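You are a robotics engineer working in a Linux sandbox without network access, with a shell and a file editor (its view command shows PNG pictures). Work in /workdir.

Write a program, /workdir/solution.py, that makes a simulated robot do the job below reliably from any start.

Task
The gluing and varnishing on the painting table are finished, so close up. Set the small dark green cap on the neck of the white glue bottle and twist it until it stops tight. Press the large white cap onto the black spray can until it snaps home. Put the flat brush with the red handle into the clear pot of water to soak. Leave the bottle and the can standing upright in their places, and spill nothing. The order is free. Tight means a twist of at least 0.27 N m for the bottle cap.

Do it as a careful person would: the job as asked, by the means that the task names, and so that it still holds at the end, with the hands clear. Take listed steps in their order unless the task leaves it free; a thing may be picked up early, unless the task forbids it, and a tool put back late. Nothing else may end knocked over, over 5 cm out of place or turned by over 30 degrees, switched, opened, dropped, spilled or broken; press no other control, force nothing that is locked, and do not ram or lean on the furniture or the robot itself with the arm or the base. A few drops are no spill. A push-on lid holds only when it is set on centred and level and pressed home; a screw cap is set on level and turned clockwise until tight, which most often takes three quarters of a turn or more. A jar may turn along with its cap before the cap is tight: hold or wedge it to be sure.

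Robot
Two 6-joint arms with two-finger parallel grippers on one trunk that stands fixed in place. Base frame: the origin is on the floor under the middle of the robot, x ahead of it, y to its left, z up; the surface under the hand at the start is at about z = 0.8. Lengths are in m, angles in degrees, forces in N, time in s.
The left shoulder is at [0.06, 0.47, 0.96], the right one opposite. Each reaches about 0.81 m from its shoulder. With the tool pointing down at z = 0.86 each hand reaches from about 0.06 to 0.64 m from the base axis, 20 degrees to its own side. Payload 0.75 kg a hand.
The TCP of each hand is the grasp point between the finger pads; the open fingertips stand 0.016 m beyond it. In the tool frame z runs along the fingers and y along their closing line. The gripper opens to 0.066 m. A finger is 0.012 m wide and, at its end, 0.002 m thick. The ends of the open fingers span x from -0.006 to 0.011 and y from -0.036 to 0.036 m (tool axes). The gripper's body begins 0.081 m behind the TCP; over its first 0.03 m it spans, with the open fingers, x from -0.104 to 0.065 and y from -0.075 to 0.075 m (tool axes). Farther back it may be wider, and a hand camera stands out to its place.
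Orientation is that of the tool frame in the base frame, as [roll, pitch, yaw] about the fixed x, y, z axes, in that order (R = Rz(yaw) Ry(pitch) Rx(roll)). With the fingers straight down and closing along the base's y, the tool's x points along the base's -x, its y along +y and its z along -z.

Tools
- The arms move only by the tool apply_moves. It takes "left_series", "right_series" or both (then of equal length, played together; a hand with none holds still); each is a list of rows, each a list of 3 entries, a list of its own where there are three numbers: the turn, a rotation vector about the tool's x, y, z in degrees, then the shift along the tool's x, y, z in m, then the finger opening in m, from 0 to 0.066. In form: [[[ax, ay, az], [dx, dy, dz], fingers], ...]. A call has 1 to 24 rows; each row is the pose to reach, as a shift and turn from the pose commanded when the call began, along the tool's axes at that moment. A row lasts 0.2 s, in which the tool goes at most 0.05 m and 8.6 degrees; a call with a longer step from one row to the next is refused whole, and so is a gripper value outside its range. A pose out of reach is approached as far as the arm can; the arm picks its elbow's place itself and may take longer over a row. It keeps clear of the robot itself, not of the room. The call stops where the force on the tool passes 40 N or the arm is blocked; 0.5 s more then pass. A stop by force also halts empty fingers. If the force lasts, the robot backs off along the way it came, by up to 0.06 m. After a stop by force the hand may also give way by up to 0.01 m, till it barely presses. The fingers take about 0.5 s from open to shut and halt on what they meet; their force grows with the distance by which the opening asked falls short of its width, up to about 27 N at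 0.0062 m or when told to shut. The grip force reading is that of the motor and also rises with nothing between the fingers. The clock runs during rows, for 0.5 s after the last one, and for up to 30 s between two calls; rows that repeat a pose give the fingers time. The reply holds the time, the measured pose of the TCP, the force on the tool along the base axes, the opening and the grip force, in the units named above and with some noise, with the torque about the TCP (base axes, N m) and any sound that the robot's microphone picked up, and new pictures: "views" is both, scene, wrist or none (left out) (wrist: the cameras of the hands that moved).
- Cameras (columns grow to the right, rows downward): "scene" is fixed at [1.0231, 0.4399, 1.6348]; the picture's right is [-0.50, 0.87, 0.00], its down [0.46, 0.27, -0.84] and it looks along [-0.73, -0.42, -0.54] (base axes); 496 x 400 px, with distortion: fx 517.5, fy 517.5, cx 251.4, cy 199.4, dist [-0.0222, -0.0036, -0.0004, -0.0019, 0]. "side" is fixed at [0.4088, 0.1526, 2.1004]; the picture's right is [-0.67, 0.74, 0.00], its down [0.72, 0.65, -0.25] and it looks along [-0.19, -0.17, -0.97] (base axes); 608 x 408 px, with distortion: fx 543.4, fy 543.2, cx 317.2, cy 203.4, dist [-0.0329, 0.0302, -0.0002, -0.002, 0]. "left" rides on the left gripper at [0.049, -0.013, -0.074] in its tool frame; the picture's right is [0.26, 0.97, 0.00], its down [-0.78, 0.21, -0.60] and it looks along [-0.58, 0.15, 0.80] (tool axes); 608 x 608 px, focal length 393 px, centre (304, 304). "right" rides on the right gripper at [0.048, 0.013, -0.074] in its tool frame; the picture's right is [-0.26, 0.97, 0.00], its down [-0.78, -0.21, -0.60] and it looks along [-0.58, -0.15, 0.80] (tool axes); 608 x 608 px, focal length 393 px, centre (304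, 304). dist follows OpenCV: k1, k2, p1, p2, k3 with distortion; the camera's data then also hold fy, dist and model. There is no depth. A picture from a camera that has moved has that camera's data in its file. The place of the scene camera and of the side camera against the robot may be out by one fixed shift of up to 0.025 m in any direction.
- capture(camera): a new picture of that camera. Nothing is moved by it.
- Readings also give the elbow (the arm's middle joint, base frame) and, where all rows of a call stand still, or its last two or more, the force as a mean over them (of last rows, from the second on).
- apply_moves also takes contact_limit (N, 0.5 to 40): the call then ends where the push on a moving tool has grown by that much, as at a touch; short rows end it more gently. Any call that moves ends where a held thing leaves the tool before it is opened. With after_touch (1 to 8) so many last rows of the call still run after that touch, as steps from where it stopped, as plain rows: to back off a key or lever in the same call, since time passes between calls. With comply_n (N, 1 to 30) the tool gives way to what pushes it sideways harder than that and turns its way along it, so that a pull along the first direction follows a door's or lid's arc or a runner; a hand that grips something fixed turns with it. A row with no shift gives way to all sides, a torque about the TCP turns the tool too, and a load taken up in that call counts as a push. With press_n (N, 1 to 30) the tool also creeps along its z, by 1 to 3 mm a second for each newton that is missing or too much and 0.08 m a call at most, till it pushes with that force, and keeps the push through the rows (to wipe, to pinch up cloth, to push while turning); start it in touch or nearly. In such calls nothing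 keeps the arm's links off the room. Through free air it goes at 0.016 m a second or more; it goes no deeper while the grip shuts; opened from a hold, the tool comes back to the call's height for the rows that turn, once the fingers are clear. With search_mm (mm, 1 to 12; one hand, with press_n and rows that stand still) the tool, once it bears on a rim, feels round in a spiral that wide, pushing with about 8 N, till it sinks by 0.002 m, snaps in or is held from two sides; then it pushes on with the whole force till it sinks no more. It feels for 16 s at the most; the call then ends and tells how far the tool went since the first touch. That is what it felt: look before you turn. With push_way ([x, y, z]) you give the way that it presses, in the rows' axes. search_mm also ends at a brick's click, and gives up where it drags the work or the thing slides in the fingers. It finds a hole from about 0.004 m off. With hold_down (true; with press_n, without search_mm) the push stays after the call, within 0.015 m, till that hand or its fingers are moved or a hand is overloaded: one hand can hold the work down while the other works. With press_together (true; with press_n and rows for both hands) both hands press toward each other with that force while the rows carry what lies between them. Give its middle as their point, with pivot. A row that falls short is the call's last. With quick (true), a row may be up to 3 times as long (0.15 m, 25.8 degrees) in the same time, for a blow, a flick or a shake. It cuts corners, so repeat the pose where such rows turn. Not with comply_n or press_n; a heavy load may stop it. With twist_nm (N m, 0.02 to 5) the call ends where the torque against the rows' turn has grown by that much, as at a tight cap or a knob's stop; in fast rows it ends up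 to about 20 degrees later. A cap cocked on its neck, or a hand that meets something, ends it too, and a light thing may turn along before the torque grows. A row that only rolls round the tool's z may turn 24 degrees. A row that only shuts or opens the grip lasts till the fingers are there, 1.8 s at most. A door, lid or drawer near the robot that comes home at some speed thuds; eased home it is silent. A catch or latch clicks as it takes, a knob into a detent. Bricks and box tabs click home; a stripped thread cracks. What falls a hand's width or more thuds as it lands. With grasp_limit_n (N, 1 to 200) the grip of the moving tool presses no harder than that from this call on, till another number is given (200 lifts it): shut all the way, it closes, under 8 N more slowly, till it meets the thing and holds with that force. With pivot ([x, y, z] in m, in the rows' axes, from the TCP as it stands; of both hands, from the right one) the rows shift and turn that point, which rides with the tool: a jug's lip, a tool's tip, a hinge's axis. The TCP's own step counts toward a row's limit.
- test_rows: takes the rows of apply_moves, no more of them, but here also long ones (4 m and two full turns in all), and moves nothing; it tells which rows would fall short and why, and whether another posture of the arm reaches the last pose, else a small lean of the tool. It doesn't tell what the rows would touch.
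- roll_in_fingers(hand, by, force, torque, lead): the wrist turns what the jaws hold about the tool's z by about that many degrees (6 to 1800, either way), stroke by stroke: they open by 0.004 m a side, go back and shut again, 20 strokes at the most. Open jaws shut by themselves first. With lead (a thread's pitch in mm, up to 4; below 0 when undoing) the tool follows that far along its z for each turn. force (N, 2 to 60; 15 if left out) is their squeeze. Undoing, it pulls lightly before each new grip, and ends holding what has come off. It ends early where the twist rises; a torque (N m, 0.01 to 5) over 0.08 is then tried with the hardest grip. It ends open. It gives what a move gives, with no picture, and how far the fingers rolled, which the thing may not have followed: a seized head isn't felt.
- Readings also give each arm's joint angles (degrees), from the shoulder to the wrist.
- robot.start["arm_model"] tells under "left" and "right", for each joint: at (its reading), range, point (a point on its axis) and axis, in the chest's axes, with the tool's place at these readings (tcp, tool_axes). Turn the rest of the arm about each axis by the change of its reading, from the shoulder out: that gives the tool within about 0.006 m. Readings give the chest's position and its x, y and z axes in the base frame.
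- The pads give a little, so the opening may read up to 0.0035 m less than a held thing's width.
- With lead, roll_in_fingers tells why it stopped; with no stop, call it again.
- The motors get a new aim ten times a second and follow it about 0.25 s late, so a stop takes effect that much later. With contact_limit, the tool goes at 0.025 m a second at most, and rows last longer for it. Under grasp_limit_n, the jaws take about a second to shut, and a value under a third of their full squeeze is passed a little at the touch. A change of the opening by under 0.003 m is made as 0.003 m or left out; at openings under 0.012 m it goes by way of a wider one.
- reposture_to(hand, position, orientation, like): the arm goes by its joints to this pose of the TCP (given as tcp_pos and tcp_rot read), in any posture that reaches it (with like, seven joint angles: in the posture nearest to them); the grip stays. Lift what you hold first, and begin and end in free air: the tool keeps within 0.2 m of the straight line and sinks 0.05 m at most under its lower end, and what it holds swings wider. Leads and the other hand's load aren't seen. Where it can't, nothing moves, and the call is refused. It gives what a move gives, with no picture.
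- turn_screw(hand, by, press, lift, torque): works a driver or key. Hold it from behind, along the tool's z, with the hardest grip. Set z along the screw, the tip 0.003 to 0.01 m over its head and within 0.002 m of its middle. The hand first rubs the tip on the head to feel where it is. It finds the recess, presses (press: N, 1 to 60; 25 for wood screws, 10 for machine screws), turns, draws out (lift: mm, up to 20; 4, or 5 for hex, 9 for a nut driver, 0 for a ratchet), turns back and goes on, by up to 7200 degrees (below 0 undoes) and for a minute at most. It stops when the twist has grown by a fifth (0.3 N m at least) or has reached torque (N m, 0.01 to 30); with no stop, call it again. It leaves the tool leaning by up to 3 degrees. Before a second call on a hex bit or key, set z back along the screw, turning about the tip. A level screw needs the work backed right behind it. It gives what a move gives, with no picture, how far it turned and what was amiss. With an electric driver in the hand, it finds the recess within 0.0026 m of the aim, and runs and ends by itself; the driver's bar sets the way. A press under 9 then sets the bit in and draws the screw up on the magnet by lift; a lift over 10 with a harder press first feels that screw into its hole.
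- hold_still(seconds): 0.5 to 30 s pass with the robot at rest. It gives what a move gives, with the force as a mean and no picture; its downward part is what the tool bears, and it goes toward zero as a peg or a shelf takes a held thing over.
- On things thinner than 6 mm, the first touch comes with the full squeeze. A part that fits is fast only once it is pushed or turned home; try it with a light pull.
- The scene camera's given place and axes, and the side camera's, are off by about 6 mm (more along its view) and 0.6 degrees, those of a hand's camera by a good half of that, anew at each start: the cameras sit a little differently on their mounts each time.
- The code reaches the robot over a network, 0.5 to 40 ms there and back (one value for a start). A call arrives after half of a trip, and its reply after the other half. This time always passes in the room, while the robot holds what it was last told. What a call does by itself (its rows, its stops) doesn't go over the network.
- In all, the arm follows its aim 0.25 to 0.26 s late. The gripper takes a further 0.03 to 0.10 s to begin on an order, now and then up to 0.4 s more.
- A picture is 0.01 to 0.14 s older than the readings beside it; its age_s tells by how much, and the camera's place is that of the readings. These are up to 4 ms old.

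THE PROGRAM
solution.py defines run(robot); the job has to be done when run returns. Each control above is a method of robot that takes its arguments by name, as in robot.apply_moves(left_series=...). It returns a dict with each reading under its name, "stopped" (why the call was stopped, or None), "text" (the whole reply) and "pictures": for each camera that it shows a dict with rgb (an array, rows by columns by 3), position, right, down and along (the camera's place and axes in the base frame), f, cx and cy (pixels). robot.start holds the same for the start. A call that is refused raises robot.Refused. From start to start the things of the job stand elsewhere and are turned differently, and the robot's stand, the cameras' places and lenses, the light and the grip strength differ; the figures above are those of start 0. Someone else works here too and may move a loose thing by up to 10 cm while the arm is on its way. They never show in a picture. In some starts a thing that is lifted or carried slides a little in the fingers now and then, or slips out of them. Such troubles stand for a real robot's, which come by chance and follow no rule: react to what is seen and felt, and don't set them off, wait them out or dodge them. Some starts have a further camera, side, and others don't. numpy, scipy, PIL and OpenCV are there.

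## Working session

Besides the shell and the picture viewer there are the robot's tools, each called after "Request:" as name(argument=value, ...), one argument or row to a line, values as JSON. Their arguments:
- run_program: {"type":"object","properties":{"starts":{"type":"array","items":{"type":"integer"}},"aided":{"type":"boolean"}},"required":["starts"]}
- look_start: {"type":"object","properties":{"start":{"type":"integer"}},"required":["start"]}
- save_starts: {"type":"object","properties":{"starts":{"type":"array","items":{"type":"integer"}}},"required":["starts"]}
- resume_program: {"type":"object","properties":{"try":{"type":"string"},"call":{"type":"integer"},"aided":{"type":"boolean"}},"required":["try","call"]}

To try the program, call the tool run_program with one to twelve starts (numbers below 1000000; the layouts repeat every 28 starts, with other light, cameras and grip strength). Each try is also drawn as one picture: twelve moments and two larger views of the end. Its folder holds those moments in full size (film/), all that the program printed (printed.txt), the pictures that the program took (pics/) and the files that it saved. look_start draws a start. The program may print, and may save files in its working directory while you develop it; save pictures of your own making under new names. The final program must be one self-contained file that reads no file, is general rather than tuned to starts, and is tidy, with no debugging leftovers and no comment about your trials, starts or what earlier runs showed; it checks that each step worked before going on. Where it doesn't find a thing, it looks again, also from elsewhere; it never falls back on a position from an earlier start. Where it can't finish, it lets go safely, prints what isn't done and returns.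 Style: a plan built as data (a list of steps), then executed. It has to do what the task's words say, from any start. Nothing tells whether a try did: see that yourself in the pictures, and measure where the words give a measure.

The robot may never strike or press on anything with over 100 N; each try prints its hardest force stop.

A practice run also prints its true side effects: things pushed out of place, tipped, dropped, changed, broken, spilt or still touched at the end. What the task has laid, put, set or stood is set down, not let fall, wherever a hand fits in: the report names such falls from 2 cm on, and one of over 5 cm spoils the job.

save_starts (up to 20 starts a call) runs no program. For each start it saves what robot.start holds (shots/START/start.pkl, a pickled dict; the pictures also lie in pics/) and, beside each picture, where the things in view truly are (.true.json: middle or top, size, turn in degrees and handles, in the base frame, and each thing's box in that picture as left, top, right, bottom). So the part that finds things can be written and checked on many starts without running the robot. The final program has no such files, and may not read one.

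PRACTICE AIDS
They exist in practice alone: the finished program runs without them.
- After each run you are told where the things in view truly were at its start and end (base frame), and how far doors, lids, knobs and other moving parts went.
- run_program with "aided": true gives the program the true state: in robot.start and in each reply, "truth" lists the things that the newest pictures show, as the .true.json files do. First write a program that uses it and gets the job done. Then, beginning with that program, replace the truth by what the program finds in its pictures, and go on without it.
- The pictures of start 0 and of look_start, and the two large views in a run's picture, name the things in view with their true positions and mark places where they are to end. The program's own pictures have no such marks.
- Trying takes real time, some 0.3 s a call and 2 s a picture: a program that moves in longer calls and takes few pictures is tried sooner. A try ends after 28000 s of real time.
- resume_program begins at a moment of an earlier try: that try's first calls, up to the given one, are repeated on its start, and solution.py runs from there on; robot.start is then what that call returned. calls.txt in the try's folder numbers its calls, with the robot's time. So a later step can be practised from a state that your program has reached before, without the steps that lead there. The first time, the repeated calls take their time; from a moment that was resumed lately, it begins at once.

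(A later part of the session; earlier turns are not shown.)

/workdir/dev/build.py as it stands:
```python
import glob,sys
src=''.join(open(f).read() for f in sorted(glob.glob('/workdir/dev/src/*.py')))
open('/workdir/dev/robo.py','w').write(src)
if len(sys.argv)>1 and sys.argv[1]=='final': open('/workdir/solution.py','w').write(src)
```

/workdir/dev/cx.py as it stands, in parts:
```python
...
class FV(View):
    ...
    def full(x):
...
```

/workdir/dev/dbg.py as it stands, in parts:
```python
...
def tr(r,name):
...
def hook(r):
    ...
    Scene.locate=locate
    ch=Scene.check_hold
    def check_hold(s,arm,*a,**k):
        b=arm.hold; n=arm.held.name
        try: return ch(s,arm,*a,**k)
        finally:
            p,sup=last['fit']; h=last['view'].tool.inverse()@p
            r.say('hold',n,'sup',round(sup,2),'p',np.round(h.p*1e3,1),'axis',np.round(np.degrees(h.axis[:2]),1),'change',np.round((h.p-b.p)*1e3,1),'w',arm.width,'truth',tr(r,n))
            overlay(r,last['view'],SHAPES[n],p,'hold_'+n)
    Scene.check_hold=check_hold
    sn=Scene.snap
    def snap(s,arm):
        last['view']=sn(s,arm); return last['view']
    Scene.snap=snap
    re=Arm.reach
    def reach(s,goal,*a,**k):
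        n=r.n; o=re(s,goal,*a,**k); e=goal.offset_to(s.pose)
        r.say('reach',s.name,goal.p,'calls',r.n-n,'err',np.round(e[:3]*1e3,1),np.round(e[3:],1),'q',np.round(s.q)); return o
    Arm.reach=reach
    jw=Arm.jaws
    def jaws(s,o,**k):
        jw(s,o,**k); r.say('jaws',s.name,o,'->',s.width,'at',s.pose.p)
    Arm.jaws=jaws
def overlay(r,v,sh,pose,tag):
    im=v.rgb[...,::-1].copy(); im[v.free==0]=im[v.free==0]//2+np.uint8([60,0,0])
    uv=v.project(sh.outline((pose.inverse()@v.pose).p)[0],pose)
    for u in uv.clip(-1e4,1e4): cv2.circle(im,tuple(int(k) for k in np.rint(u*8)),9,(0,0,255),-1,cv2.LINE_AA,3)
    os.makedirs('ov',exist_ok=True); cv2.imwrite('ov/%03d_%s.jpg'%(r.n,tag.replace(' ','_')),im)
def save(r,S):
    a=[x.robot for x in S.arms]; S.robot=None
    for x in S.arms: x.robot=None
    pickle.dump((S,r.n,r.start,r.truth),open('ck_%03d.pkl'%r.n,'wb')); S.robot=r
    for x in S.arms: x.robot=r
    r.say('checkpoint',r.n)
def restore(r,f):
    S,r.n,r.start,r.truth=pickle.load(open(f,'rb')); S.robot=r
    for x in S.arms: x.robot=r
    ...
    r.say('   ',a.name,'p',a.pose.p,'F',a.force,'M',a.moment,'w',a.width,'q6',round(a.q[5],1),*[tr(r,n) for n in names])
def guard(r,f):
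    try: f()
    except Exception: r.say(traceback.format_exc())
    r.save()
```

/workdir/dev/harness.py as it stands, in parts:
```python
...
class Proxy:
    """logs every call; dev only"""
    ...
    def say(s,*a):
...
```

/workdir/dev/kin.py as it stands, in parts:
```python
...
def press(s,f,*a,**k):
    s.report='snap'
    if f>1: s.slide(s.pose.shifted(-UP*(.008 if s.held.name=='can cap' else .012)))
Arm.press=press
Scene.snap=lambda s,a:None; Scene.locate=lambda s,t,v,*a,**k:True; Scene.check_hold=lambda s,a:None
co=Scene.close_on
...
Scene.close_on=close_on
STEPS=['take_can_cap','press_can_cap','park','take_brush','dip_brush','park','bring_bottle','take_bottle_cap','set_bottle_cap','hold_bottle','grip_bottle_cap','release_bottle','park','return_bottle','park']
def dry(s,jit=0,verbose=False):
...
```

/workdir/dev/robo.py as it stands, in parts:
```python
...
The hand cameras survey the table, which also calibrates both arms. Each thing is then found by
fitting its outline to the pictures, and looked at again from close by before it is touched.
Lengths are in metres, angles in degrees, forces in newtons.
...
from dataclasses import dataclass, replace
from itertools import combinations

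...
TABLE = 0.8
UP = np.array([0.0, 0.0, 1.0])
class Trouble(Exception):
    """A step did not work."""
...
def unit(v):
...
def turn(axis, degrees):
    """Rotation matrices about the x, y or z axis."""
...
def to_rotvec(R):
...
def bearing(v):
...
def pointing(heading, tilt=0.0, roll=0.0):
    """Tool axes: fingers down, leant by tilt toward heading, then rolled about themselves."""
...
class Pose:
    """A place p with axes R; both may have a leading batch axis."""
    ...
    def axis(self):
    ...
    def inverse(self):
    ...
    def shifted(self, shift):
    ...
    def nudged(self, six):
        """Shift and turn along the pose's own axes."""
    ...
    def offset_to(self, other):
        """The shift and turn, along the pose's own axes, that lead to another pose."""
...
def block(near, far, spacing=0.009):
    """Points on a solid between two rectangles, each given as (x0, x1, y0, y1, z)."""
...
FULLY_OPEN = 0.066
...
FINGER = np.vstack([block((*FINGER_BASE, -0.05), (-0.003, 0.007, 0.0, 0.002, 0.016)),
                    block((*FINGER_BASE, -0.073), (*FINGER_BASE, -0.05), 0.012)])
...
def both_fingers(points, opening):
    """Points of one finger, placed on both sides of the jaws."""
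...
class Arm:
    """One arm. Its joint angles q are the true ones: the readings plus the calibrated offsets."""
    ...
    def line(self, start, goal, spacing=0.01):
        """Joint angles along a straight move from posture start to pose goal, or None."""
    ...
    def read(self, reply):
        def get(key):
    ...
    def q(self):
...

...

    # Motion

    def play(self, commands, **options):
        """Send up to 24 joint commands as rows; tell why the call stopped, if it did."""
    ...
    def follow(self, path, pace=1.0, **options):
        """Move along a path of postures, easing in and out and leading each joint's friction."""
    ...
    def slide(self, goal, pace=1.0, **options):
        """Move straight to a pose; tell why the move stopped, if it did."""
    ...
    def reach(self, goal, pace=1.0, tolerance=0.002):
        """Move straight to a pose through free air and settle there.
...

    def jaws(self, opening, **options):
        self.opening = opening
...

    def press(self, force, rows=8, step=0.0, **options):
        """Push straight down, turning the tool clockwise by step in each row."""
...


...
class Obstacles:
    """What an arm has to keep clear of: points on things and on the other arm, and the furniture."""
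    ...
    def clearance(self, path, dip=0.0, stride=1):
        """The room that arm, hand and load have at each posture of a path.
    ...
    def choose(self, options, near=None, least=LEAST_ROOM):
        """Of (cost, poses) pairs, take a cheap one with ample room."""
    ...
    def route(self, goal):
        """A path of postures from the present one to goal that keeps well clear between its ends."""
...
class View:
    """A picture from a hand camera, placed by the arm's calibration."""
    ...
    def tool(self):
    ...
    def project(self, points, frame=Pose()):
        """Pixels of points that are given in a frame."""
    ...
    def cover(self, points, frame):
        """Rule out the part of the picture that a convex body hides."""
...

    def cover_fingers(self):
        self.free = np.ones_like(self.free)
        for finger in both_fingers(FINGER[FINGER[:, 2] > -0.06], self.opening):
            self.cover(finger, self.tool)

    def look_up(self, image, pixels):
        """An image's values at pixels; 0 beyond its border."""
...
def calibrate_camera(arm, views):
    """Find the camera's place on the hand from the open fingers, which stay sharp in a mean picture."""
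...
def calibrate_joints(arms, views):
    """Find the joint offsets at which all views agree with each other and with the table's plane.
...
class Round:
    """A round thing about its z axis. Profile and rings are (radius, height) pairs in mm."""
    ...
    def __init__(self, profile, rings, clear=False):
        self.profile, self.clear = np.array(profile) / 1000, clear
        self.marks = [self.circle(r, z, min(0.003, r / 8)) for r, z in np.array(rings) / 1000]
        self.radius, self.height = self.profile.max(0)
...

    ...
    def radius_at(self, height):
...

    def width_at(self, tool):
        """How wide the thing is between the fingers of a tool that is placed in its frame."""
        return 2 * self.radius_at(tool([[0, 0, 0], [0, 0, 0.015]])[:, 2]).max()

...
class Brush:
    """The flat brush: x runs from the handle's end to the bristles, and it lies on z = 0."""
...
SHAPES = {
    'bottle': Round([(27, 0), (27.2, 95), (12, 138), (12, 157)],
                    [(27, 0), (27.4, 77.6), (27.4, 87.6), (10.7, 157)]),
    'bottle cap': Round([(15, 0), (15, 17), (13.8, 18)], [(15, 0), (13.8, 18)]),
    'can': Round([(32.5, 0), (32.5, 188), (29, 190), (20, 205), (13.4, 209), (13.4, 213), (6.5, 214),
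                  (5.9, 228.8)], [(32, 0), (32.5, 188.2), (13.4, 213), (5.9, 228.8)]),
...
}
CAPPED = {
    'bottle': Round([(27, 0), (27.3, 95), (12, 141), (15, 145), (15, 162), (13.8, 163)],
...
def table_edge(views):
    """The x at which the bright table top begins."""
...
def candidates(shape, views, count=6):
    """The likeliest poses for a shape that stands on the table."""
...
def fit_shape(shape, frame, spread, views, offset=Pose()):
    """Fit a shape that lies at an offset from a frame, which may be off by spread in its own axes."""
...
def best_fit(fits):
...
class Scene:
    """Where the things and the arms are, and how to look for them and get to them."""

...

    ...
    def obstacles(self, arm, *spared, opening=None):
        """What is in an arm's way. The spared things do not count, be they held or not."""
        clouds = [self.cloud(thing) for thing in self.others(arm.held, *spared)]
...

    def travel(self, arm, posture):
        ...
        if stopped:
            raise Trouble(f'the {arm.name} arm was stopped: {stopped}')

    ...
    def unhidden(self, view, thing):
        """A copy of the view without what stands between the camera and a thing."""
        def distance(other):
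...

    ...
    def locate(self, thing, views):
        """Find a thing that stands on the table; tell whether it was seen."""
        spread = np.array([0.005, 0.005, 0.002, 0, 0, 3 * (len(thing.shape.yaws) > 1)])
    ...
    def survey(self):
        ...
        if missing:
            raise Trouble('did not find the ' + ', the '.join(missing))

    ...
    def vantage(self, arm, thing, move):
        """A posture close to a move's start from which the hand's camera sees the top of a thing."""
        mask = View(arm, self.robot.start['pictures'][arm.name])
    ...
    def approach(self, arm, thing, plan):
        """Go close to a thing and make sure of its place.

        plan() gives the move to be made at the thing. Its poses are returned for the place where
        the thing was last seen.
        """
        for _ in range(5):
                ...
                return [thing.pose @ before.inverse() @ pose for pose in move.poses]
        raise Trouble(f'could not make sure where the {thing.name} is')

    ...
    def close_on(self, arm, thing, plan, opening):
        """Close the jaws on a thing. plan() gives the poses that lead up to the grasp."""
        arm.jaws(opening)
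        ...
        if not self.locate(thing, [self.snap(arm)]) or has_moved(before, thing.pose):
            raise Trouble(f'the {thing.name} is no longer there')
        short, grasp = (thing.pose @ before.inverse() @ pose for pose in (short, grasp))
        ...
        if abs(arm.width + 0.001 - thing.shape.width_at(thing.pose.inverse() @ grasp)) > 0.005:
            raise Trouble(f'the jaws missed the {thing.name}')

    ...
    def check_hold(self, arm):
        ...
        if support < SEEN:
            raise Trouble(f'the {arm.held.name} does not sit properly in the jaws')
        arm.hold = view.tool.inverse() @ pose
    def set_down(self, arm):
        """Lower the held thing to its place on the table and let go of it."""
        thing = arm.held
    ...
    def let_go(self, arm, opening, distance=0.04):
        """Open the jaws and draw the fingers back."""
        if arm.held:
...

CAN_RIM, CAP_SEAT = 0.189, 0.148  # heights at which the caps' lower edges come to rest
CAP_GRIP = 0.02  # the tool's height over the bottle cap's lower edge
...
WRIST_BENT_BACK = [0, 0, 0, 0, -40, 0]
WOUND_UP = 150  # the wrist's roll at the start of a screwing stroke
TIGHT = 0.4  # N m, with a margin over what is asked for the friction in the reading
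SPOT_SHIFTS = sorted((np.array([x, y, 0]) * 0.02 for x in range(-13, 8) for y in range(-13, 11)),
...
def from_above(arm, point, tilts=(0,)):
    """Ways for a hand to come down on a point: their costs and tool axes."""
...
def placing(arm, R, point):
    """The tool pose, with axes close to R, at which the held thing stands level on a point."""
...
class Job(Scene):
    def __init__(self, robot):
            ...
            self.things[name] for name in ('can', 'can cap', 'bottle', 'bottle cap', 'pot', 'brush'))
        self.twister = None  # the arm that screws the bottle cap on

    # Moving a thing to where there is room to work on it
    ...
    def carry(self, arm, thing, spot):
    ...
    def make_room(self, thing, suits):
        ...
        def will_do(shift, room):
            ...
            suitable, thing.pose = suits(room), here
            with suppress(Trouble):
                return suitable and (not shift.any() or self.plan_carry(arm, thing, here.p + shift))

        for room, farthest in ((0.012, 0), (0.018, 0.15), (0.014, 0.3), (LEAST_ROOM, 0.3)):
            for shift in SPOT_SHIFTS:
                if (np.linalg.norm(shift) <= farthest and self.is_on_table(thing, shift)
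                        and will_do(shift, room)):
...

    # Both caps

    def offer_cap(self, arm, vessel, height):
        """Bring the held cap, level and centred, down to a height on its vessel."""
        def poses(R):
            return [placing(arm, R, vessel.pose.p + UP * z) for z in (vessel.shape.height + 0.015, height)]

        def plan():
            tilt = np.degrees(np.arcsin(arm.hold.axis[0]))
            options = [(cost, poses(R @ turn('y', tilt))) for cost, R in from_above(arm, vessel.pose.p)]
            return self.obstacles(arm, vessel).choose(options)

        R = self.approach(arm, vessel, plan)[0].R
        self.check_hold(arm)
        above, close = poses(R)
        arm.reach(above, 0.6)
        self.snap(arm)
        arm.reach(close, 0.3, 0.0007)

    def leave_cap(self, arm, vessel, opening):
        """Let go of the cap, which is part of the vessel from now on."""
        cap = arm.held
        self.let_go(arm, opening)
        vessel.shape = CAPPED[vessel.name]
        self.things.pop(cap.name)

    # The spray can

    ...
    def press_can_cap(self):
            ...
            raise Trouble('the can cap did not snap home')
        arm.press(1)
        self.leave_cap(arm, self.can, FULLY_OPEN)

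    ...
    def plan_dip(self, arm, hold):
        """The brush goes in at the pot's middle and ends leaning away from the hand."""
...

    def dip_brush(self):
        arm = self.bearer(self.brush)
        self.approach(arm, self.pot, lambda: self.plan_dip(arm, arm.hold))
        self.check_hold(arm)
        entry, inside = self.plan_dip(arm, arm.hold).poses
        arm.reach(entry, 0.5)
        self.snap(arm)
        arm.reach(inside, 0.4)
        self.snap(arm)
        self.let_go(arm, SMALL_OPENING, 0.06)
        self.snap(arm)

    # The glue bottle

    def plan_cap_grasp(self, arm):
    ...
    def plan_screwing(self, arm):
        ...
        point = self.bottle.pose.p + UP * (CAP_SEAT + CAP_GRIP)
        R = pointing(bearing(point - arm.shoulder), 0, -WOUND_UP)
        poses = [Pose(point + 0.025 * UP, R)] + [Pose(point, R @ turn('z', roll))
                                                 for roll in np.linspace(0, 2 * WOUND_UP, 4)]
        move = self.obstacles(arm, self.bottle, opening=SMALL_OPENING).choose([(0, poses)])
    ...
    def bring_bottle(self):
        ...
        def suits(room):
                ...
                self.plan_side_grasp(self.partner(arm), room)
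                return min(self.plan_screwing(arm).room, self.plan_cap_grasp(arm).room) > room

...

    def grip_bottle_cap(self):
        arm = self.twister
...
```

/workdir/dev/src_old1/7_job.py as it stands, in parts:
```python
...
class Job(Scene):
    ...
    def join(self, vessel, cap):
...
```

View /workdir/view/a.png

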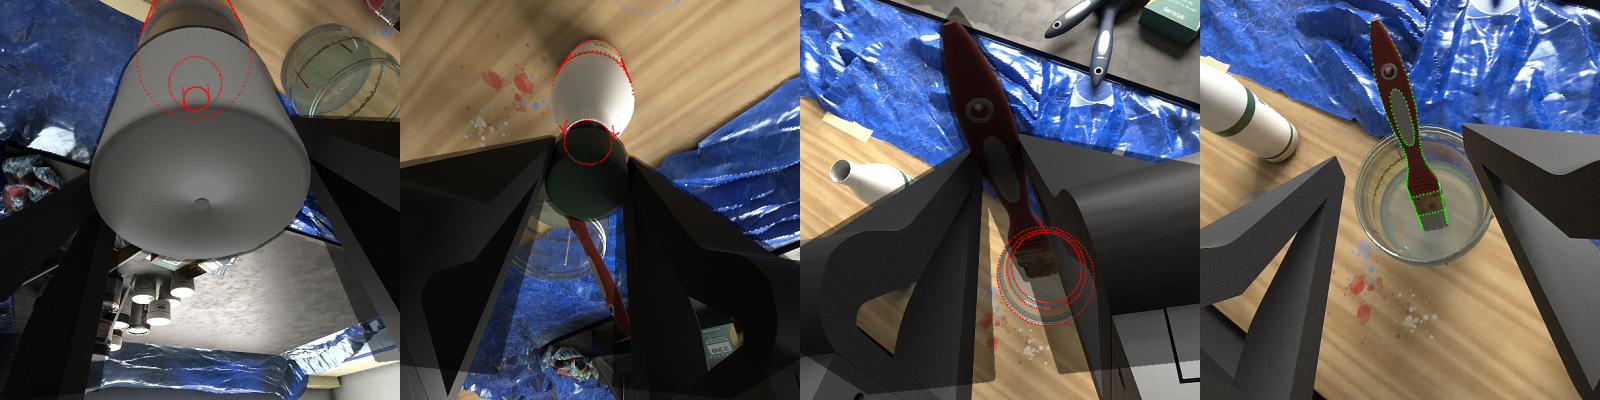

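```bash
cd /workdir/dev; python - <<'E'
def sub(f,a,b):
    s=open(f).read(); assert s.count(a)==1,(f,a,s.count(a)); open(f,'w').write(s.replace(a,b))
f='src/2_arm.py'
sub(f,'''    def press(self''','''    def roll(self, degrees):
        """Turn the tool clockwise about its fingers."""
        for part in np.array_split(np.full(16, degrees / 16), 2):
            self.play(self.command - np.outer(np.cumsum(part), [0, 0, 0, 0, 0, self.side]))

    def press(self''')
f='src/5_things.py'
s=open(f).read(); i=s.index('CAPPED = {'); j=s.index('\n\n# ----',i); s=s[:i]+s[j:]; open(f,'w').write(s)
sub(f,'''        self.profile, self.clear = np.array(profile) / 1000, clear
''','''        self.profile, self.rings, self.clear = np.array(profile) / 1000, rings, clear
''')
sub(f,'''    def width_at(self, tool):
        """How wide''','''    def with_cap(self, cap, height):
        """This shape under a cap that has its lower edge at a height."""
        def stack(own, added):
            return [(r, z) for r, z in own if z < edge - 1] + [(r, z + edge) for r, z in added]

        edge, waist = 1000 * height, (1000 * self.radius_at(height - 0.002), -0.5)
        return Round(stack(1000 * self.profile, [waist, *1000 * cap.profile]),
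                     stack(self.rings, cap.rings))

    def width_at(self, tool):
        """How wide''')
E
cat > src/6_scene.py <<'E'
# ---------------------------------------------------------------- the scene

SURVEY = np.array([[72, 14, 50, -26, 114, -10], [52, -8, 90, -30, 102, -42],
                   [60, -28, 104, -28, 95, -62], [2, -30, 100, 25, 98, -85],
                   [10, 13, 58, 31, 108, -125], [28, 15, 55, 31, 112, 100],
                   [30, -20, 92, 0, 106, 45]], float)
PARKED = SURVEY[-1]
OTHER_ANGLES = np.array([[0, 0, 0, 0, 0, 0], [7, 0, 0, 0, -10, 25], [-7, 0, 0, 0, -10, -25]])
WORK_AREA = block((0.25, 0.55, -0.3, 0.3, 0), (0.25, 0.55, -0.3, 0.3, 0), 0.02)
SEEN, SURELY_SEEN = 0.4, 0.55  # shares of an outline that have to lie on edges
SMALL_OPENING = 0.048  # for the bottle's neck, its cap and the brush
VANTAGE_SHIFTS = np.array([(x, y, z) for x in np.linspace(-0.15, 0.15, 13)
                           for y in np.linspace(-0.15, 0.15, 13) for z in (0.03, 0.06, 0.1, 0.14)])
SLIPS = [np.zeros(6)] + [1.5 * sign * np.eye(6)[k] for k in (0, 2, 4) for sign in (1, -1)]


def has_moved(before, after, tolerance=0.008):
    step = before.offset_to(after)
    return np.linalg.norm(step[:3] * [1, 1, 0.5]) > tolerance or np.linalg.norm(step[3:]) > 5


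class Thing:
    def __init__(self, name):
        self.name, self.shape = name, SHAPES[name]
        self.pose = None  # while it is held: where it is to be set down
        self.home = None  # where it was before the robot moved it
        self.on_table = True


class Scene:
    """Where the things and the arms are, and how to look for them and get to them."""

    def __init__(self, robot):
        self.robot = robot
        self.arms = self.left, self.right = Arm(robot, 'left'), Arm(robot, 'right')
        self.things = {name: Thing(name) for name in SHAPES}
        self.table_edge = None
        self.angles = cycle(OTHER_ANGLES)

    def bearer(self, thing):
        return next((arm for arm in self.arms if arm.held is thing), None)

    def pose_of(self, thing):
        arm = self.bearer(thing)
        return arm.pose @ arm.hold if arm else thing.pose

    def cloud(self, thing):
        pose = self.pose_of(thing)
        return pose(thing.shape.points) if pose else WORK_AREA + UP * (TABLE + thing.shape.height)

    def others(self, *things):
        return [other for other in self.things.values() if other not in things]

    def partner(self, arm):
        return self.left if arm is self.right else self.right

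    def nearest_arm(self, point):
        return min(self.arms, key=lambda arm: np.linalg.norm(point - arm.shoulder))

    def obstacles(self, arm, *spared, opening=None):
        """What is in an arm's way. The spared things do not count, be they held or not."""
        clouds = [self.cloud(thing) for thing in self.others(arm.held, *spared)]
        load = arm.load[:0] if arm.held in spared else arm.load
        return Obstacles(arm, clouds, self.partner(arm), opening or arm.width, load)

    def travel(self, arm, posture):
        stopped = arm.follow(self.obstacles(arm).route(posture))
        if stopped:
            raise Trouble(f'the {arm.name} arm was stopped: {stopped}')

    def park(self, *arms):
        for arm in arms or self.arms:
            if np.abs(arm.q - PARKED).max() > 10:
                self.travel(arm, PARKED)

    # Looking

    def snap(self, arm):
        view = View(arm, self.robot.capture(camera=arm.name)['pictures'][arm.name])
        view.cover_fingers()
        return view

    def unhidden(self, view, thing):
        """A copy of the view without what stands between the camera and a thing."""
        def distance(other):
            return np.linalg.norm((self.pose_of(other).p - view.pose.p)[:2])

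        view, partner = copy(view), self.partner(view.arm)
        view.free = view.free.copy()
        for other in self.others(thing):
            pose = self.pose_of(other)
            if pose and not other.shape.clear and (other is view.arm.held or (
                    thing.pose and other.shape.height > 0.1 and distance(other) < distance(thing))):
                view.cover(other.shape.points, pose)
        if partner.opening == 0:
            for finger in both_fingers(FINGER, partner.width):
                view.cover(finger, partner.pose)
        return view

    def locate(self, thing, views):
        """Find a thing that stands on the table; tell whether it was seen."""
        spread = np.array([0.005, 0.005, 0.002, 0, 0, 3 * (len(thing.shape.yaws) > 1)])
        views = [self.unhidden(view, thing) for view in views]
        guesses = candidates(thing.shape, views) + [thing.pose] * bool(thing.pose)
        pose, support = best_fit(fit_shape(thing.shape, guess, spread, views) for guess in guesses)
        stayed = thing.pose and not has_moved(thing.pose, pose)
        if support < (SEEN if stayed or len(views) > 2 else SURELY_SEEN):
            return False
        thing.pose = pose
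        return True

    def presence(self, thing, view, shape=None):
        """How well a view bears out that a thing of this shape stands in the thing's place."""
        pose, support = fit_shape(shape or thing.shape, thing.pose, [0.003, 0.003, 0.001, 0, 0, 0],
                                  [self.unhidden(view, thing)])
        return 0.0 if has_moved(thing.pose, pose, 0.005) else support

    def look_around(self, arm, angles):
        self.park(self.partner(arm))
        views = []
        for posture in SURVEY + angles:
            self.travel(arm, posture)
            views.append(self.snap(arm))
        return views

    def locate_all(self, views):
        """Bring the places of all things on the table up to date; return those that were seen."""
        return [thing for thing in self.others(self.left.held, self.right.held)
                if thing.on_table and self.locate(thing, views)]

    def survey(self):
        """Look at the table from all sides, calibrate the arms and find the things."""
        views, angles = [View(arm, self.robot.start['pictures'][arm.name]) for arm in self.arms], next(self.angles)
        for arm in self.arms:
            views += self.look_around(arm, angles)
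            calibrate_camera(arm, [view for view in views if view.arm is arm])
        for view in views:
            view.cover_fingers()
        calibrate_joints(self.arms, views)
        self.table_edge = table_edge(views)
        self.locate_all(views)

    def search(self, things, *arms):
        """Look all over the table, from new angles each time, until these things are seen."""
        views, angles = [], next(self.angles)
        for arm in arms or self.arms:
            views += self.look_around(arm, angles)
        seen = self.locate_all(views)
        missing = [thing.name for thing in things if thing.on_table and thing not in seen]
        if missing:
            raise Trouble('did not find the ' + ' and the '.join(missing))

    def vantage(self, arm, thing, move):
        """A posture close to a move's start from which the hand's camera sees the top of a thing."""
        mask = View(arm, self.robot.start['pictures'][arm.name])
        mask.cover_fingers(arm.width)
        mask.cover(arm.load, mask.tool)
        goal = move.poses[0]
        top = thing.pose(np.vstack([points for points, _ in thing.shape.marks
                                    if points[0, 2] > thing.shape.height - 0.045]))
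        options = []
        for angle in (0, 45, -45, 90, -90):
            R = turn('z', angle) @ goal.R
            pixels = mask.project((top - goal.p - VANTAGE_SHIFTS[:, None]) @ R, mask.tool)
            for shift, share in zip(VANTAGE_SHIFTS, mask.look_up(mask.free, pixels).mean(1)):
                cost = 0.15 * (1 - share) + 0.2 * np.linalg.norm(shift) + 2e-4 * abs(angle)
                options.append((cost, [Pose(goal.p + shift, R), goal]))
        return self.obstacles(arm).choose(options, move.posture).posture

    def approach(self, arm, thing, plan):
        """Go close to a thing and make sure of its place.

        plan() gives the move to be made at the thing. Its poses are returned for the place where
        the thing was last seen.
        """
        for _ in range(5):
            move, before = plan(), thing.pose
            self.travel(arm, self.vantage(arm, thing, move))
            view = self.snap(arm)
            if arm.held and self.check_hold(arm, view):
                continue
            if not self.locate(thing, [view]):
                if self.partner(arm).opening == 0:
                    break
                self.search([thing], arm)
            elif not has_moved(before, thing.pose):
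                return [thing.pose @ before.inverse() @ pose for pose in move.poses]
        raise Trouble(f'could not make sure where the {thing.name} is')

    # Handling

    def close_on(self, arm, thing, plan, opening):
        """Close the jaws on a thing. plan() gives the poses that lead up to the grasp."""
        if arm.opening != opening:
            arm.jaws(opening)
        *lead, short, grasp = self.approach(arm, thing, plan)
        for pose in (*lead, short):
            arm.reach(pose, 0.5)
        before = thing.pose
        if not self.locate(thing, [self.snap(arm)]) or has_moved(before, thing.pose):
            raise Trouble(f'the {thing.name} is no longer there')
        short, grasp = (thing.pose @ before.inverse() @ pose for pose in (short, grasp))
        arm.reach(short, 0.3, 0.0007)
        arm.reach(grasp, 0.25)
        arm.jaws(0.0)
        if not -0.008 < arm.width - thing.shape.width_at(thing.pose.inverse() @ grasp) < 0.005:
            raise Trouble(f'the jaws missed the {thing.name}')

    def pick_up(self, arm, thing, plan, opening, height=0.025):
        self.close_on(arm, thing, plan, opening)
        arm.held, arm.hold = thing, arm.pose.inverse() @ thing.pose
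        arm.reach(arm.pose.shifted(height * UP), 0.4)
        self.check_hold(arm, self.snap(arm))

    def check_hold(self, arm, view):
        """See how the held thing sits in the jaws now; tell whether it has slid."""
        spread = np.array([0.004, 0.001, 0.004, 1, 6, 1])
        pose, support = best_fit(
            fit_shape(arm.held.shape, view.tool.nudged(guess * spread), spread, [view], arm.hold)
            for guess in SLIPS)
        if support < SEEN or arm.is_empty():
            raise Trouble(f'the {arm.held.name} does not sit properly in the jaws')
        before, arm.hold = arm.hold, view.tool.inverse() @ pose
        return has_moved(before, arm.hold, 0.004)

    def deliver(self, arm, thing, plan):
        """Take the held thing to another one, by way of the two poses that plan() gives."""
        for _ in range(2):
            hold = arm.hold
            above, goal = (pose @ hold for pose in self.approach(arm, thing, plan))
            arm.reach(above @ arm.hold.inverse(), 0.6)
            view = self.snap(arm)
            if not self.check_hold(arm, view) and self.presence(thing, view) > SEEN:
                break
        arm.reach(goal @ arm.hold.inverse(), 0.3, 0.0007)

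    def set_down(self, arm):
        """Lower the held thing to its place on the table and let go of it."""
        thing, place = arm.held, arm.held.pose
        with suppress(Trouble):
            self.check_hold(arm, self.snap(arm))
        arm.reach(place.shifted(0.003 * UP) @ arm.hold.inverse(), 0.4)
        arm.slide(arm.pose.shifted(-0.005 * UP), 0.15)
        self.let_go(arm)
        thing.pose = place

    def let_go(self, arm, distance=0.04):
        """Open the jaws and draw the fingers back."""
        if arm.held:
            arm.held.pose = arm.pose @ arm.hold
        arm.held = None
        arm.jaws(SMALL_OPENING if arm.width < 0.035 else FULLY_OPEN)
        for way in (-arm.pose.axis, unit(UP - arm.pose.axis), unit(arm.shoulder - arm.pose.p) + UP):
            path = arm.line(arm.q, arm.pose.shifted(distance * way))
            if path is not None:
                arm.follow(path, 0.4)
                return

    def put_back(self, arm):
        """Take the held thing out of where it is and set it down where it came from."""
        goal = arm.held.pose @ arm.hold.inverse()
        if np.linalg.norm((goal.p - arm.pose.p)[:2]) > 0.02:
            while self.obstacles(arm).clearance([arm.q], 0.03) < 0.015 and arm.pose.p[2] < TABLE + 0.32:
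                arm.reach(arm.pose.shifted(0.03 * UP), 0.4)
            move = self.obstacles(arm).choose([(0, [goal.shifted(0.04 * UP), goal])], least=0)
            self.travel(arm, move.posture)
        self.set_down(arm)

    def make_safe(self):
        """Empty both hands without dropping anything, and take them out of the way."""
        for arm in sorted(self.arms, key=lambda arm: -arm.pose.p[2]):
            if arm.held and arm.is_empty():
                arm.held = None
            if arm.held:
                try:
                    self.put_back(arm)
                except Trouble:
                    arm.lower_to_touch()
            if arm.opening == 0 or self.obstacles(arm).clearance([arm.q]) < 0.015:
                self.let_go(arm, 0.06)
        self.park()


E
python - <<'E'
def sub(f,a,b):
    s=open(f).read(); assert s.count(a)==1,(f,a,s.count(a)); open(f,'w').write(s.replace(a,b))
import os; os.chdir('/workdir/dev')
sub('src/1_geometry.py','import combinations','import combinations, cycle')
f='src/3_vision.py'
sub(f,"    def cover_fingers(self):","    def cover_fingers(self, opening=None):")
sub(f,"> -0.06], self.opening):","> -0.06], opening or self.opening):")
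f='src/2_arm.py'
sub(f,'''    # Motion
''','''    def is_empty(self):
        return self.width < 0.005

    # Motion
''')
sub(f,'''    def jaws(self''','''    def lower_to_touch(self):
        """Go down until the hand or its load bears on something."""
        for _ in range(8):
            with suppress(Trouble):
                height = self.pose.p[2]
                self.press(2, 24)
                if height - self.pose.p[2] < 0.01:
                    return

    def jaws(self''')
sub(f,'''            with suppress(Trouble):
                height = self.pose.p[2]
                self.press(2, 24)
                if height - self.pose.p[2] < 0.01:
                    return
''','''            height = self.pose.p[2]
            self.press(2, 24)
            if height - self.pose.p[2] < 0.01:
                return
''')
f='src/7_job.py'
s=open(f).read()
i=s.index('    # Both caps'); j=s.index('    # The spray can')
s=s[:i]+'''    # Both caps

    def offer_cap(self, arm, vessel, height):
        """Bring the held cap, level and centred, down to a height on its vessel."""
        def plan():
            tilt = turn('y', np.degrees(np.arcsin(arm.hold.axis[0])))
            points = [vessel.pose.p + UP * z for z in (vessel.shape.height + 0.015, height)]
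            options = [(cost, [placing(arm, R @ tilt, point) for point in points])
                       for cost, R in from_above(arm, vessel.pose.p)]
            return self.obstacles(arm, vessel).choose(options)

        self.deliver(arm, vessel, plan)

    def leave_cap(self, arm, vessel, height):
        """Let go of the cap and see that it stays on. It is part of the vessel from then on."""
        cap, place = arm.held, arm.held.pose
        capped = vessel.shape.with_cap(cap.shape, height)
        arm.press(1, 5)
        self.let_go(arm)
        del self.things[cap.name]
        view = self.snap(arm)
        if self.presence(vessel, view, capped) < max(SEEN, self.presence(vessel, view)):
            self.things[cap.name], cap.pose = cap, place
            raise Trouble(f'the {cap.name} did not stay on')
        vessel.shape, cap.on_table = capped, False

'''+s[j:]
i=s.index('    def dip_brush'); j=s.index('    # The glue bottle')
s=s[:i]+'''    def dip_brush(self):
        arm, brush = self.bearer(self.brush), self.brush
        self.deliver(arm, self.pot, lambda: self.plan_dip(arm, arm.hold))
        self.let_go(arm, 0.06)
        view, spread = self.snap(arm), np.array([0.004, 0.006, 0.006, 15, 5, 5])
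        pose, support = best_fit(fit_shape(brush.shape, brush.pose.nudged([0, 0, 0, 0, lean, 0]),
                                           spread, [view]) for lean in (0, -7, -14))
        tip = pose([Brush.TIP])[0] - self.pot.pose.p
        if support < SEEN or np.hypot(*tip[:2]) > self.pot.shape.radius or tip[2] > 0.03:
            raise Trouble('the brush does not stand in the pot')
        brush.pose, brush.on_table = pose, False

'''+s[j:]
i=s.index('    def grip_bottle_cap')
s=s[:i]+'''    def screw_bottle_cap(self):
        """Turn the cap stroke by stroke until it is tight. The pads slip before the thread can suffer."""
        arm, twists = self.twister, []
        self.close_on(arm, self.bottle, lambda: self.plan_screwing(arm), SMALL_OPENING)
        start = arm.pose
        for stroke in range(1, 6):
            for _ in range(8):
                if arm.press(5, 4, STROKE / 32) or self.partner(arm).is_empty():
                    raise Trouble('the bottle gave way while its cap was turned')
                twists.append(arm.moment[2])
                friction = min(np.median(twists), 0.15)
                if twists[-1] - friction > TIGHT + 0.05:
                    arm.press(5, 3, 4)
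                    self.bottle.shape = SHAPES['bottle'].with_cap(SHAPES['bottle cap'], CAP_TIGHT)
                    self.is_tight = True
                    return
            arm.jaws(SMALL_OPENING)
            arm.roll(-STROKE)
            arm.reach(start.shifted(-0.002 * min(stroke, 2) * UP), 0.3, 0.001)
            arm.jaws(0.0)
        raise Trouble('the bottle cap did not get tight')

    def release_bottle(self):
        self.let_go(self.twister)
        self.let_go(self.partner(self.twister), 0.07)
        if not self.locate(self.bottle, [self.snap(self.twister)]):
            raise Trouble('the closed bottle is not seen standing')
        self.park(self.partner(self.twister))

    def return_bottle(self):
        if self.bottle.home and has_moved(self.bottle.home, self.bottle.pose, 0.015):
            if not (self.is_tight or self.bottle_cap.on_table):
                raise Trouble('the bottle cannot be carried by a loose cap')
            self.carry(self.twister, self.bottle, self.bottle.home.p)


'''
open(f,'w').write(s)
sub(f,'''        arm.press(1)
        self.leave_cap(arm, self.can, FULLY_OPEN)''','''        self.leave_cap(arm, self.can, CAN_RIM)''')
sub(f,'''        arm.press(1)
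        self.leave_cap(arm, bottle, SMALL_OPENING)''','''        self.leave_cap(arm, bottle, CAP_SEAT)''')
sub(f,"CAN_RIM, CAP_SEAT = 0.189, 0.148  # heights at which the caps' lower edges come to rest","CAN_RIM, CAP_SEAT, CAP_TIGHT = 0.189, 0.148, 0.143  # heights of the caps' lower edges when they are on")
sub(f,'''WOUND_UP = 150  # the wrist's roll at the start of a screwing stroke
TIGHT = 0.4  # N m, with a margin over what is asked for the friction in the reading''','''STROKE = 288  # how far the wrist rolls in one go
TIGHT = 0.27  # N m''')
sub(f,'''        R = pointing(bearing(point - arm.shoulder), 0, -WOUND_UP)''','''        R = pointing(bearing(point - arm.shoulder), 0, -STROKE / 2 - 6)''')
sub(f,"np.linspace(0, 2 * WOUND_UP, 4)","np.linspace(0, STROKE + 12, 4)")
sub(f,"self.twister = None  # the arm that screws the bottle cap on","self.twister = None  # the arm that screws the bottle cap on\n        self.is_tight = False")
sub(f,"return min(self.plan_screwing(arm).room, self.plan_cap_grasp(arm).room) > room","return self.plan_screwing(arm).room > room and (\n                    not self.bottle_cap.on_table or self.plan_cap_grasp(arm).room > room)")
open('src/8_plan.py','w').write('''# ---------------------------------------------------------------- the plan

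@dataclass
class Task:
    goal: str
    things: list  # whose places have to be known
    steps: list
    after: str = ''  # a goal that has to be reached first


PLAN = [
    Task('survey the table', [], [Job.survey]),
    Task('press the white cap onto the spray can', ['can', 'can cap'],
         [Job.take_can_cap, Job.press_can_cap, Job.park], after='survey the table'),
    Task('put the brush into the pot', ['pot', 'brush'],
         [Job.take_brush, Job.dip_brush, Job.park], after='survey the table'),
    Task('set the green cap on the glue bottle', ['bottle', 'bottle cap'],
         [Job.bring_bottle, Job.take_bottle_cap, Job.set_bottle_cap], after='survey the table'),
    Task('twist the green cap tight', ['bottle'],
         [Job.hold_bottle, Job.screw_bottle_cap, Job.release_bottle],
         after='set the green cap on the glue bottle'),
    Task('put the glue bottle back in its place', ['bottle'],
         [Job.return_bottle, Job.park], after='survey the table'),
]
ATTEMPTS = 4


def carry_out(job, task):
    """Run a task's steps. After trouble, empty the hands, look at the table afresh and begin again."""
    things = [job.things[name] for name in task.things]
    for attempt in range(ATTEMPTS):
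        try:
            if things and (attempt or not all(thing.pose for thing in things)):
                job.search(things)
            for step in task.steps:
                step(job)
            return True
        except (Trouble, job.robot.Refused) as trouble:
            print(f'Trouble while trying to {task.goal}: {trouble}.')
        try:
            job.make_safe()
        except (Trouble, job.robot.Refused) as trouble:
            print(f'Trouble while backing off: {trouble}.')
    return False


def run(robot):
    job, undone = Job(robot), []
    for task in PLAN:
        if task.after in undone or not carry_out(job, task):
            undone.append(task.goal)
    print('Not done: ' + '; '.join(undone) + '.' if undone else 'The painting table is closed up.')
''')
# dev hooks
f='dbg.py'
s=open(f).read()
i=s.index("    ch=Scene.check_hold"); j=s.index("    sn=Scene.snap")
s=s[:i]+'''    ch=Scene.check_hold
    def check_hold(s,arm,view):
        b=arm.hold; n=arm.held.name; sh=arm.held.shape
        try: return ch(s,arm,view)
        finally:
            p,sup=last['fit']; h=view.tool.inverse()@p
            r.say('hold',n,'sup',round(sup,2),'p',np.round(h.p*1e3,1),'change',np.round((h.p-b.p)*1e3,1),np.round(to_rotvec(h.R@b.R.T),1),'w',arm.width,'truth',tr(r,n))
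            overlay(r,view,sh,p,'hold_'+n)
    Scene.check_hold=check_hold
    pr=Scene.presence
    def presence(s,thing,view,shape=None):
        o=pr(s,thing,view,shape); r.say('presence',thing.name,'capped' if shape else '',round(o,2),tr(r,thing.name)); overlay(r,view,shape or thing.shape,thing.pose,'pres_'+thing.name+'c'*bool(shape)); return o
    Scene.presence=presence
    ps=Arm.press
    def press(s,*a,**k):
        o=ps(s,*a,**k); r.say('press',a,k,'z',s.pose.p[2],'F',s.force,'Mz',s.moment[2],'q6',round(s.q[5])); return o
    Arm.press=press
    def wrap(f):
        def g(J):
            r.say('=====',f.__name__,r.last['time_s']); save(r,J,False)
            try: return f(J)
            except Exception as e: r.say('!!!!!',repr(e)); raise
            finally:
                if f.__name__=='dip_brush' and 'fit' in last: r.say('brush fit',last['fit'][1],last['fit'][0].p,tr(r,'brush'))
        return g
    for t in PLAN: t.steps=[wrap(f) for f in t.steps]
    Scene.make_safe=wrap(Scene.make_safe)
'''+s[j:]
s=s.replace("def save(r,S):","def save(r,S,say=True):").replace("    r.say('checkpoint',r.n)","    if say: r.say('checkpoint',r.n)")
s=s.replace("a=[x.robot for x in S.arms]; S.robot=None","S.robot=None; an=S.angles; S.angles=None").replace("'wb')); S.robot=r","'wb')); S.robot=r; S.angles=an").replace("'rb')); S.robot=r","'rb')); S.robot=r; S.angles=cycle(OTHER_ANGLES); next(S.angles)")
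s=s.replace("def guard(r,f):\n    try: f()\n    except Exception: r.say(traceback.format_exc())\n","def guard(r,f):\n    try: f()\n    except Exception: r.say(traceback.format_exc())\n    r.say('END',r.last['time_s'],'grip',max(l.get('left_grasp_force',0) for l in r.log),max(l.get('right_grasp_force',0) for l in r.log))\n")
open(f,'w').write(s)
f='kin.py'
sub(f,"Scene.check_hold=lambda s,a:None","Scene.check_hold=lambda s,a,v:None; Scene.presence=lambda s,t,v,sh=None:.9 if sh else .8; robo.fit_shape=lambda sh,fr,*a:(fr,.9)")
sub(f,"    if f>1: s.slide","    s.moment=np.array([0,0,.6])\n    if f>1 and s.held: s.slide")
sub(f,"'grip_bottle_cap','release_bottle','park'","'screw_bottle_cap','release_bottle'")
E
python build.py; python -m pyflakes robo.py 2>&1 | head; export OMP_NUM_THREADS=1; timeout 500 python kin.py 0 1 5 10 22
```

```text
python3.13: No module named pyflakes
0 | 3s | brush [0. 0.] dip 34 | shift [0. 0.] | can cap:r t14 w65 r24 | brush:l t19 w16 r29 | bottle cap:l t0 w30 r12 | bottle:r t82 w54 r27 | bottle:l t0 w30 r26
1 | 11s | brush [0. 0.] dip 22 | bring_bottle 7s | shift [-0.02 -0.04] | can cap:r t9 w65 r25 | brush:r t19 w17 r22 | bottle:l t0 w24 r50 | bottle cap:l t0 w30 r14 | bottle:r t82 w54 r17 | bottle:l t0 w30 r19 | bottle:l t0 w30 r50
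5 | 8s | brush [0.04 0.04] dip 37 | shift [-0.02 -0.14] | can cap:r t15 w65 r25 | brush:l t0 w25 r30 | brush:l t9 w16 r25 | bottle:l t0 w24 r50 | bottle cap:l t0 w30 r21 | bottle:r t82 w54 r22 | bottle:l t0 w30 r20 | bottle:l t0 w30 r50
10 | 9s | brush [0. 0.] dip 23 | bring_bottle 6s | shift [-0.16 -0.22] | can cap:r t40 w65 r31 | brush:r t20 w17 r29 | bottle:l t0 w24 r30 | bottle cap:l t0 w30 r33 | bottle:r t82 w54 r27 | bottle:l t0 w30 r32 | bottle:l t0 w30 r50
22 | 16s | brush [0.   0.12] dip 23 | bring_bottle 11s | shift [-0.1 -0.1] | can cap:r t14 w65 r14 | brush:l t0 w25 r29 | brush:l t9 w17 r22 | bottle:l t0 w24 r50 | bottle cap:l t0 w30 r9 | bottle:r t82 w54 r9 | bottle:l t0 w30 r21 | bottle:l t0 w30 r50
```

```bash
cd /workdir/dev; python - <<'E'
f='src/8_plan.py'
s=open(f).read()
i=s.index('PLAN = ['); j=s.index('ATTEMPTS')
s=s[:i]+'''SURVEYED, CAP_SET = 'survey the table', 'set the green cap on the glue bottle'
HANDS_CLEAR = Task('take the hands clear', [], [Job.park])
PLAN = [
    Task(SURVEYED, [], [Job.survey]),
    Task('press the white cap onto the spray can', ['can', 'can cap'],
         [Job.take_can_cap, Job.press_can_cap], after=SURVEYED),
    HANDS_CLEAR,
    Task('put the brush into the pot', ['pot', 'brush'], [Job.take_brush, Job.dip_brush], after=SURVEYED),
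    HANDS_CLEAR,
    Task(CAP_SET, ['bottle', 'bottle cap'],
         [Job.bring_bottle, Job.take_bottle_cap, Job.set_bottle_cap], after=SURVEYED),
    Task('twist the green cap tight', ['bottle'],
         [Job.hold_bottle, Job.screw_bottle_cap, Job.release_bottle], after=CAP_SET),
    Task('put the glue bottle back in its place', ['bottle'], [Job.return_bottle], after=SURVEYED),
    HANDS_CLEAR,
]
'''+s[j:]
open(f,'w').write(s)
s=open('dbg.py').read().replace("for t in PLAN: t.steps","for t in {id(t):t for t in PLAN}.values(): t.steps"); open('dbg.py','w').write(s)
E
python build.py; cat > full.py <<'E'
import sys; sys.path.insert(0,'/workdir/dev')
import dbg,robo
def run(robot):
    r=dbg.Proxy(robot); dbg.hook(r); dbg.guard(r,lambda:robo.run(r))
E
cp full.py ../solution.py
```

```text
(no output)
```

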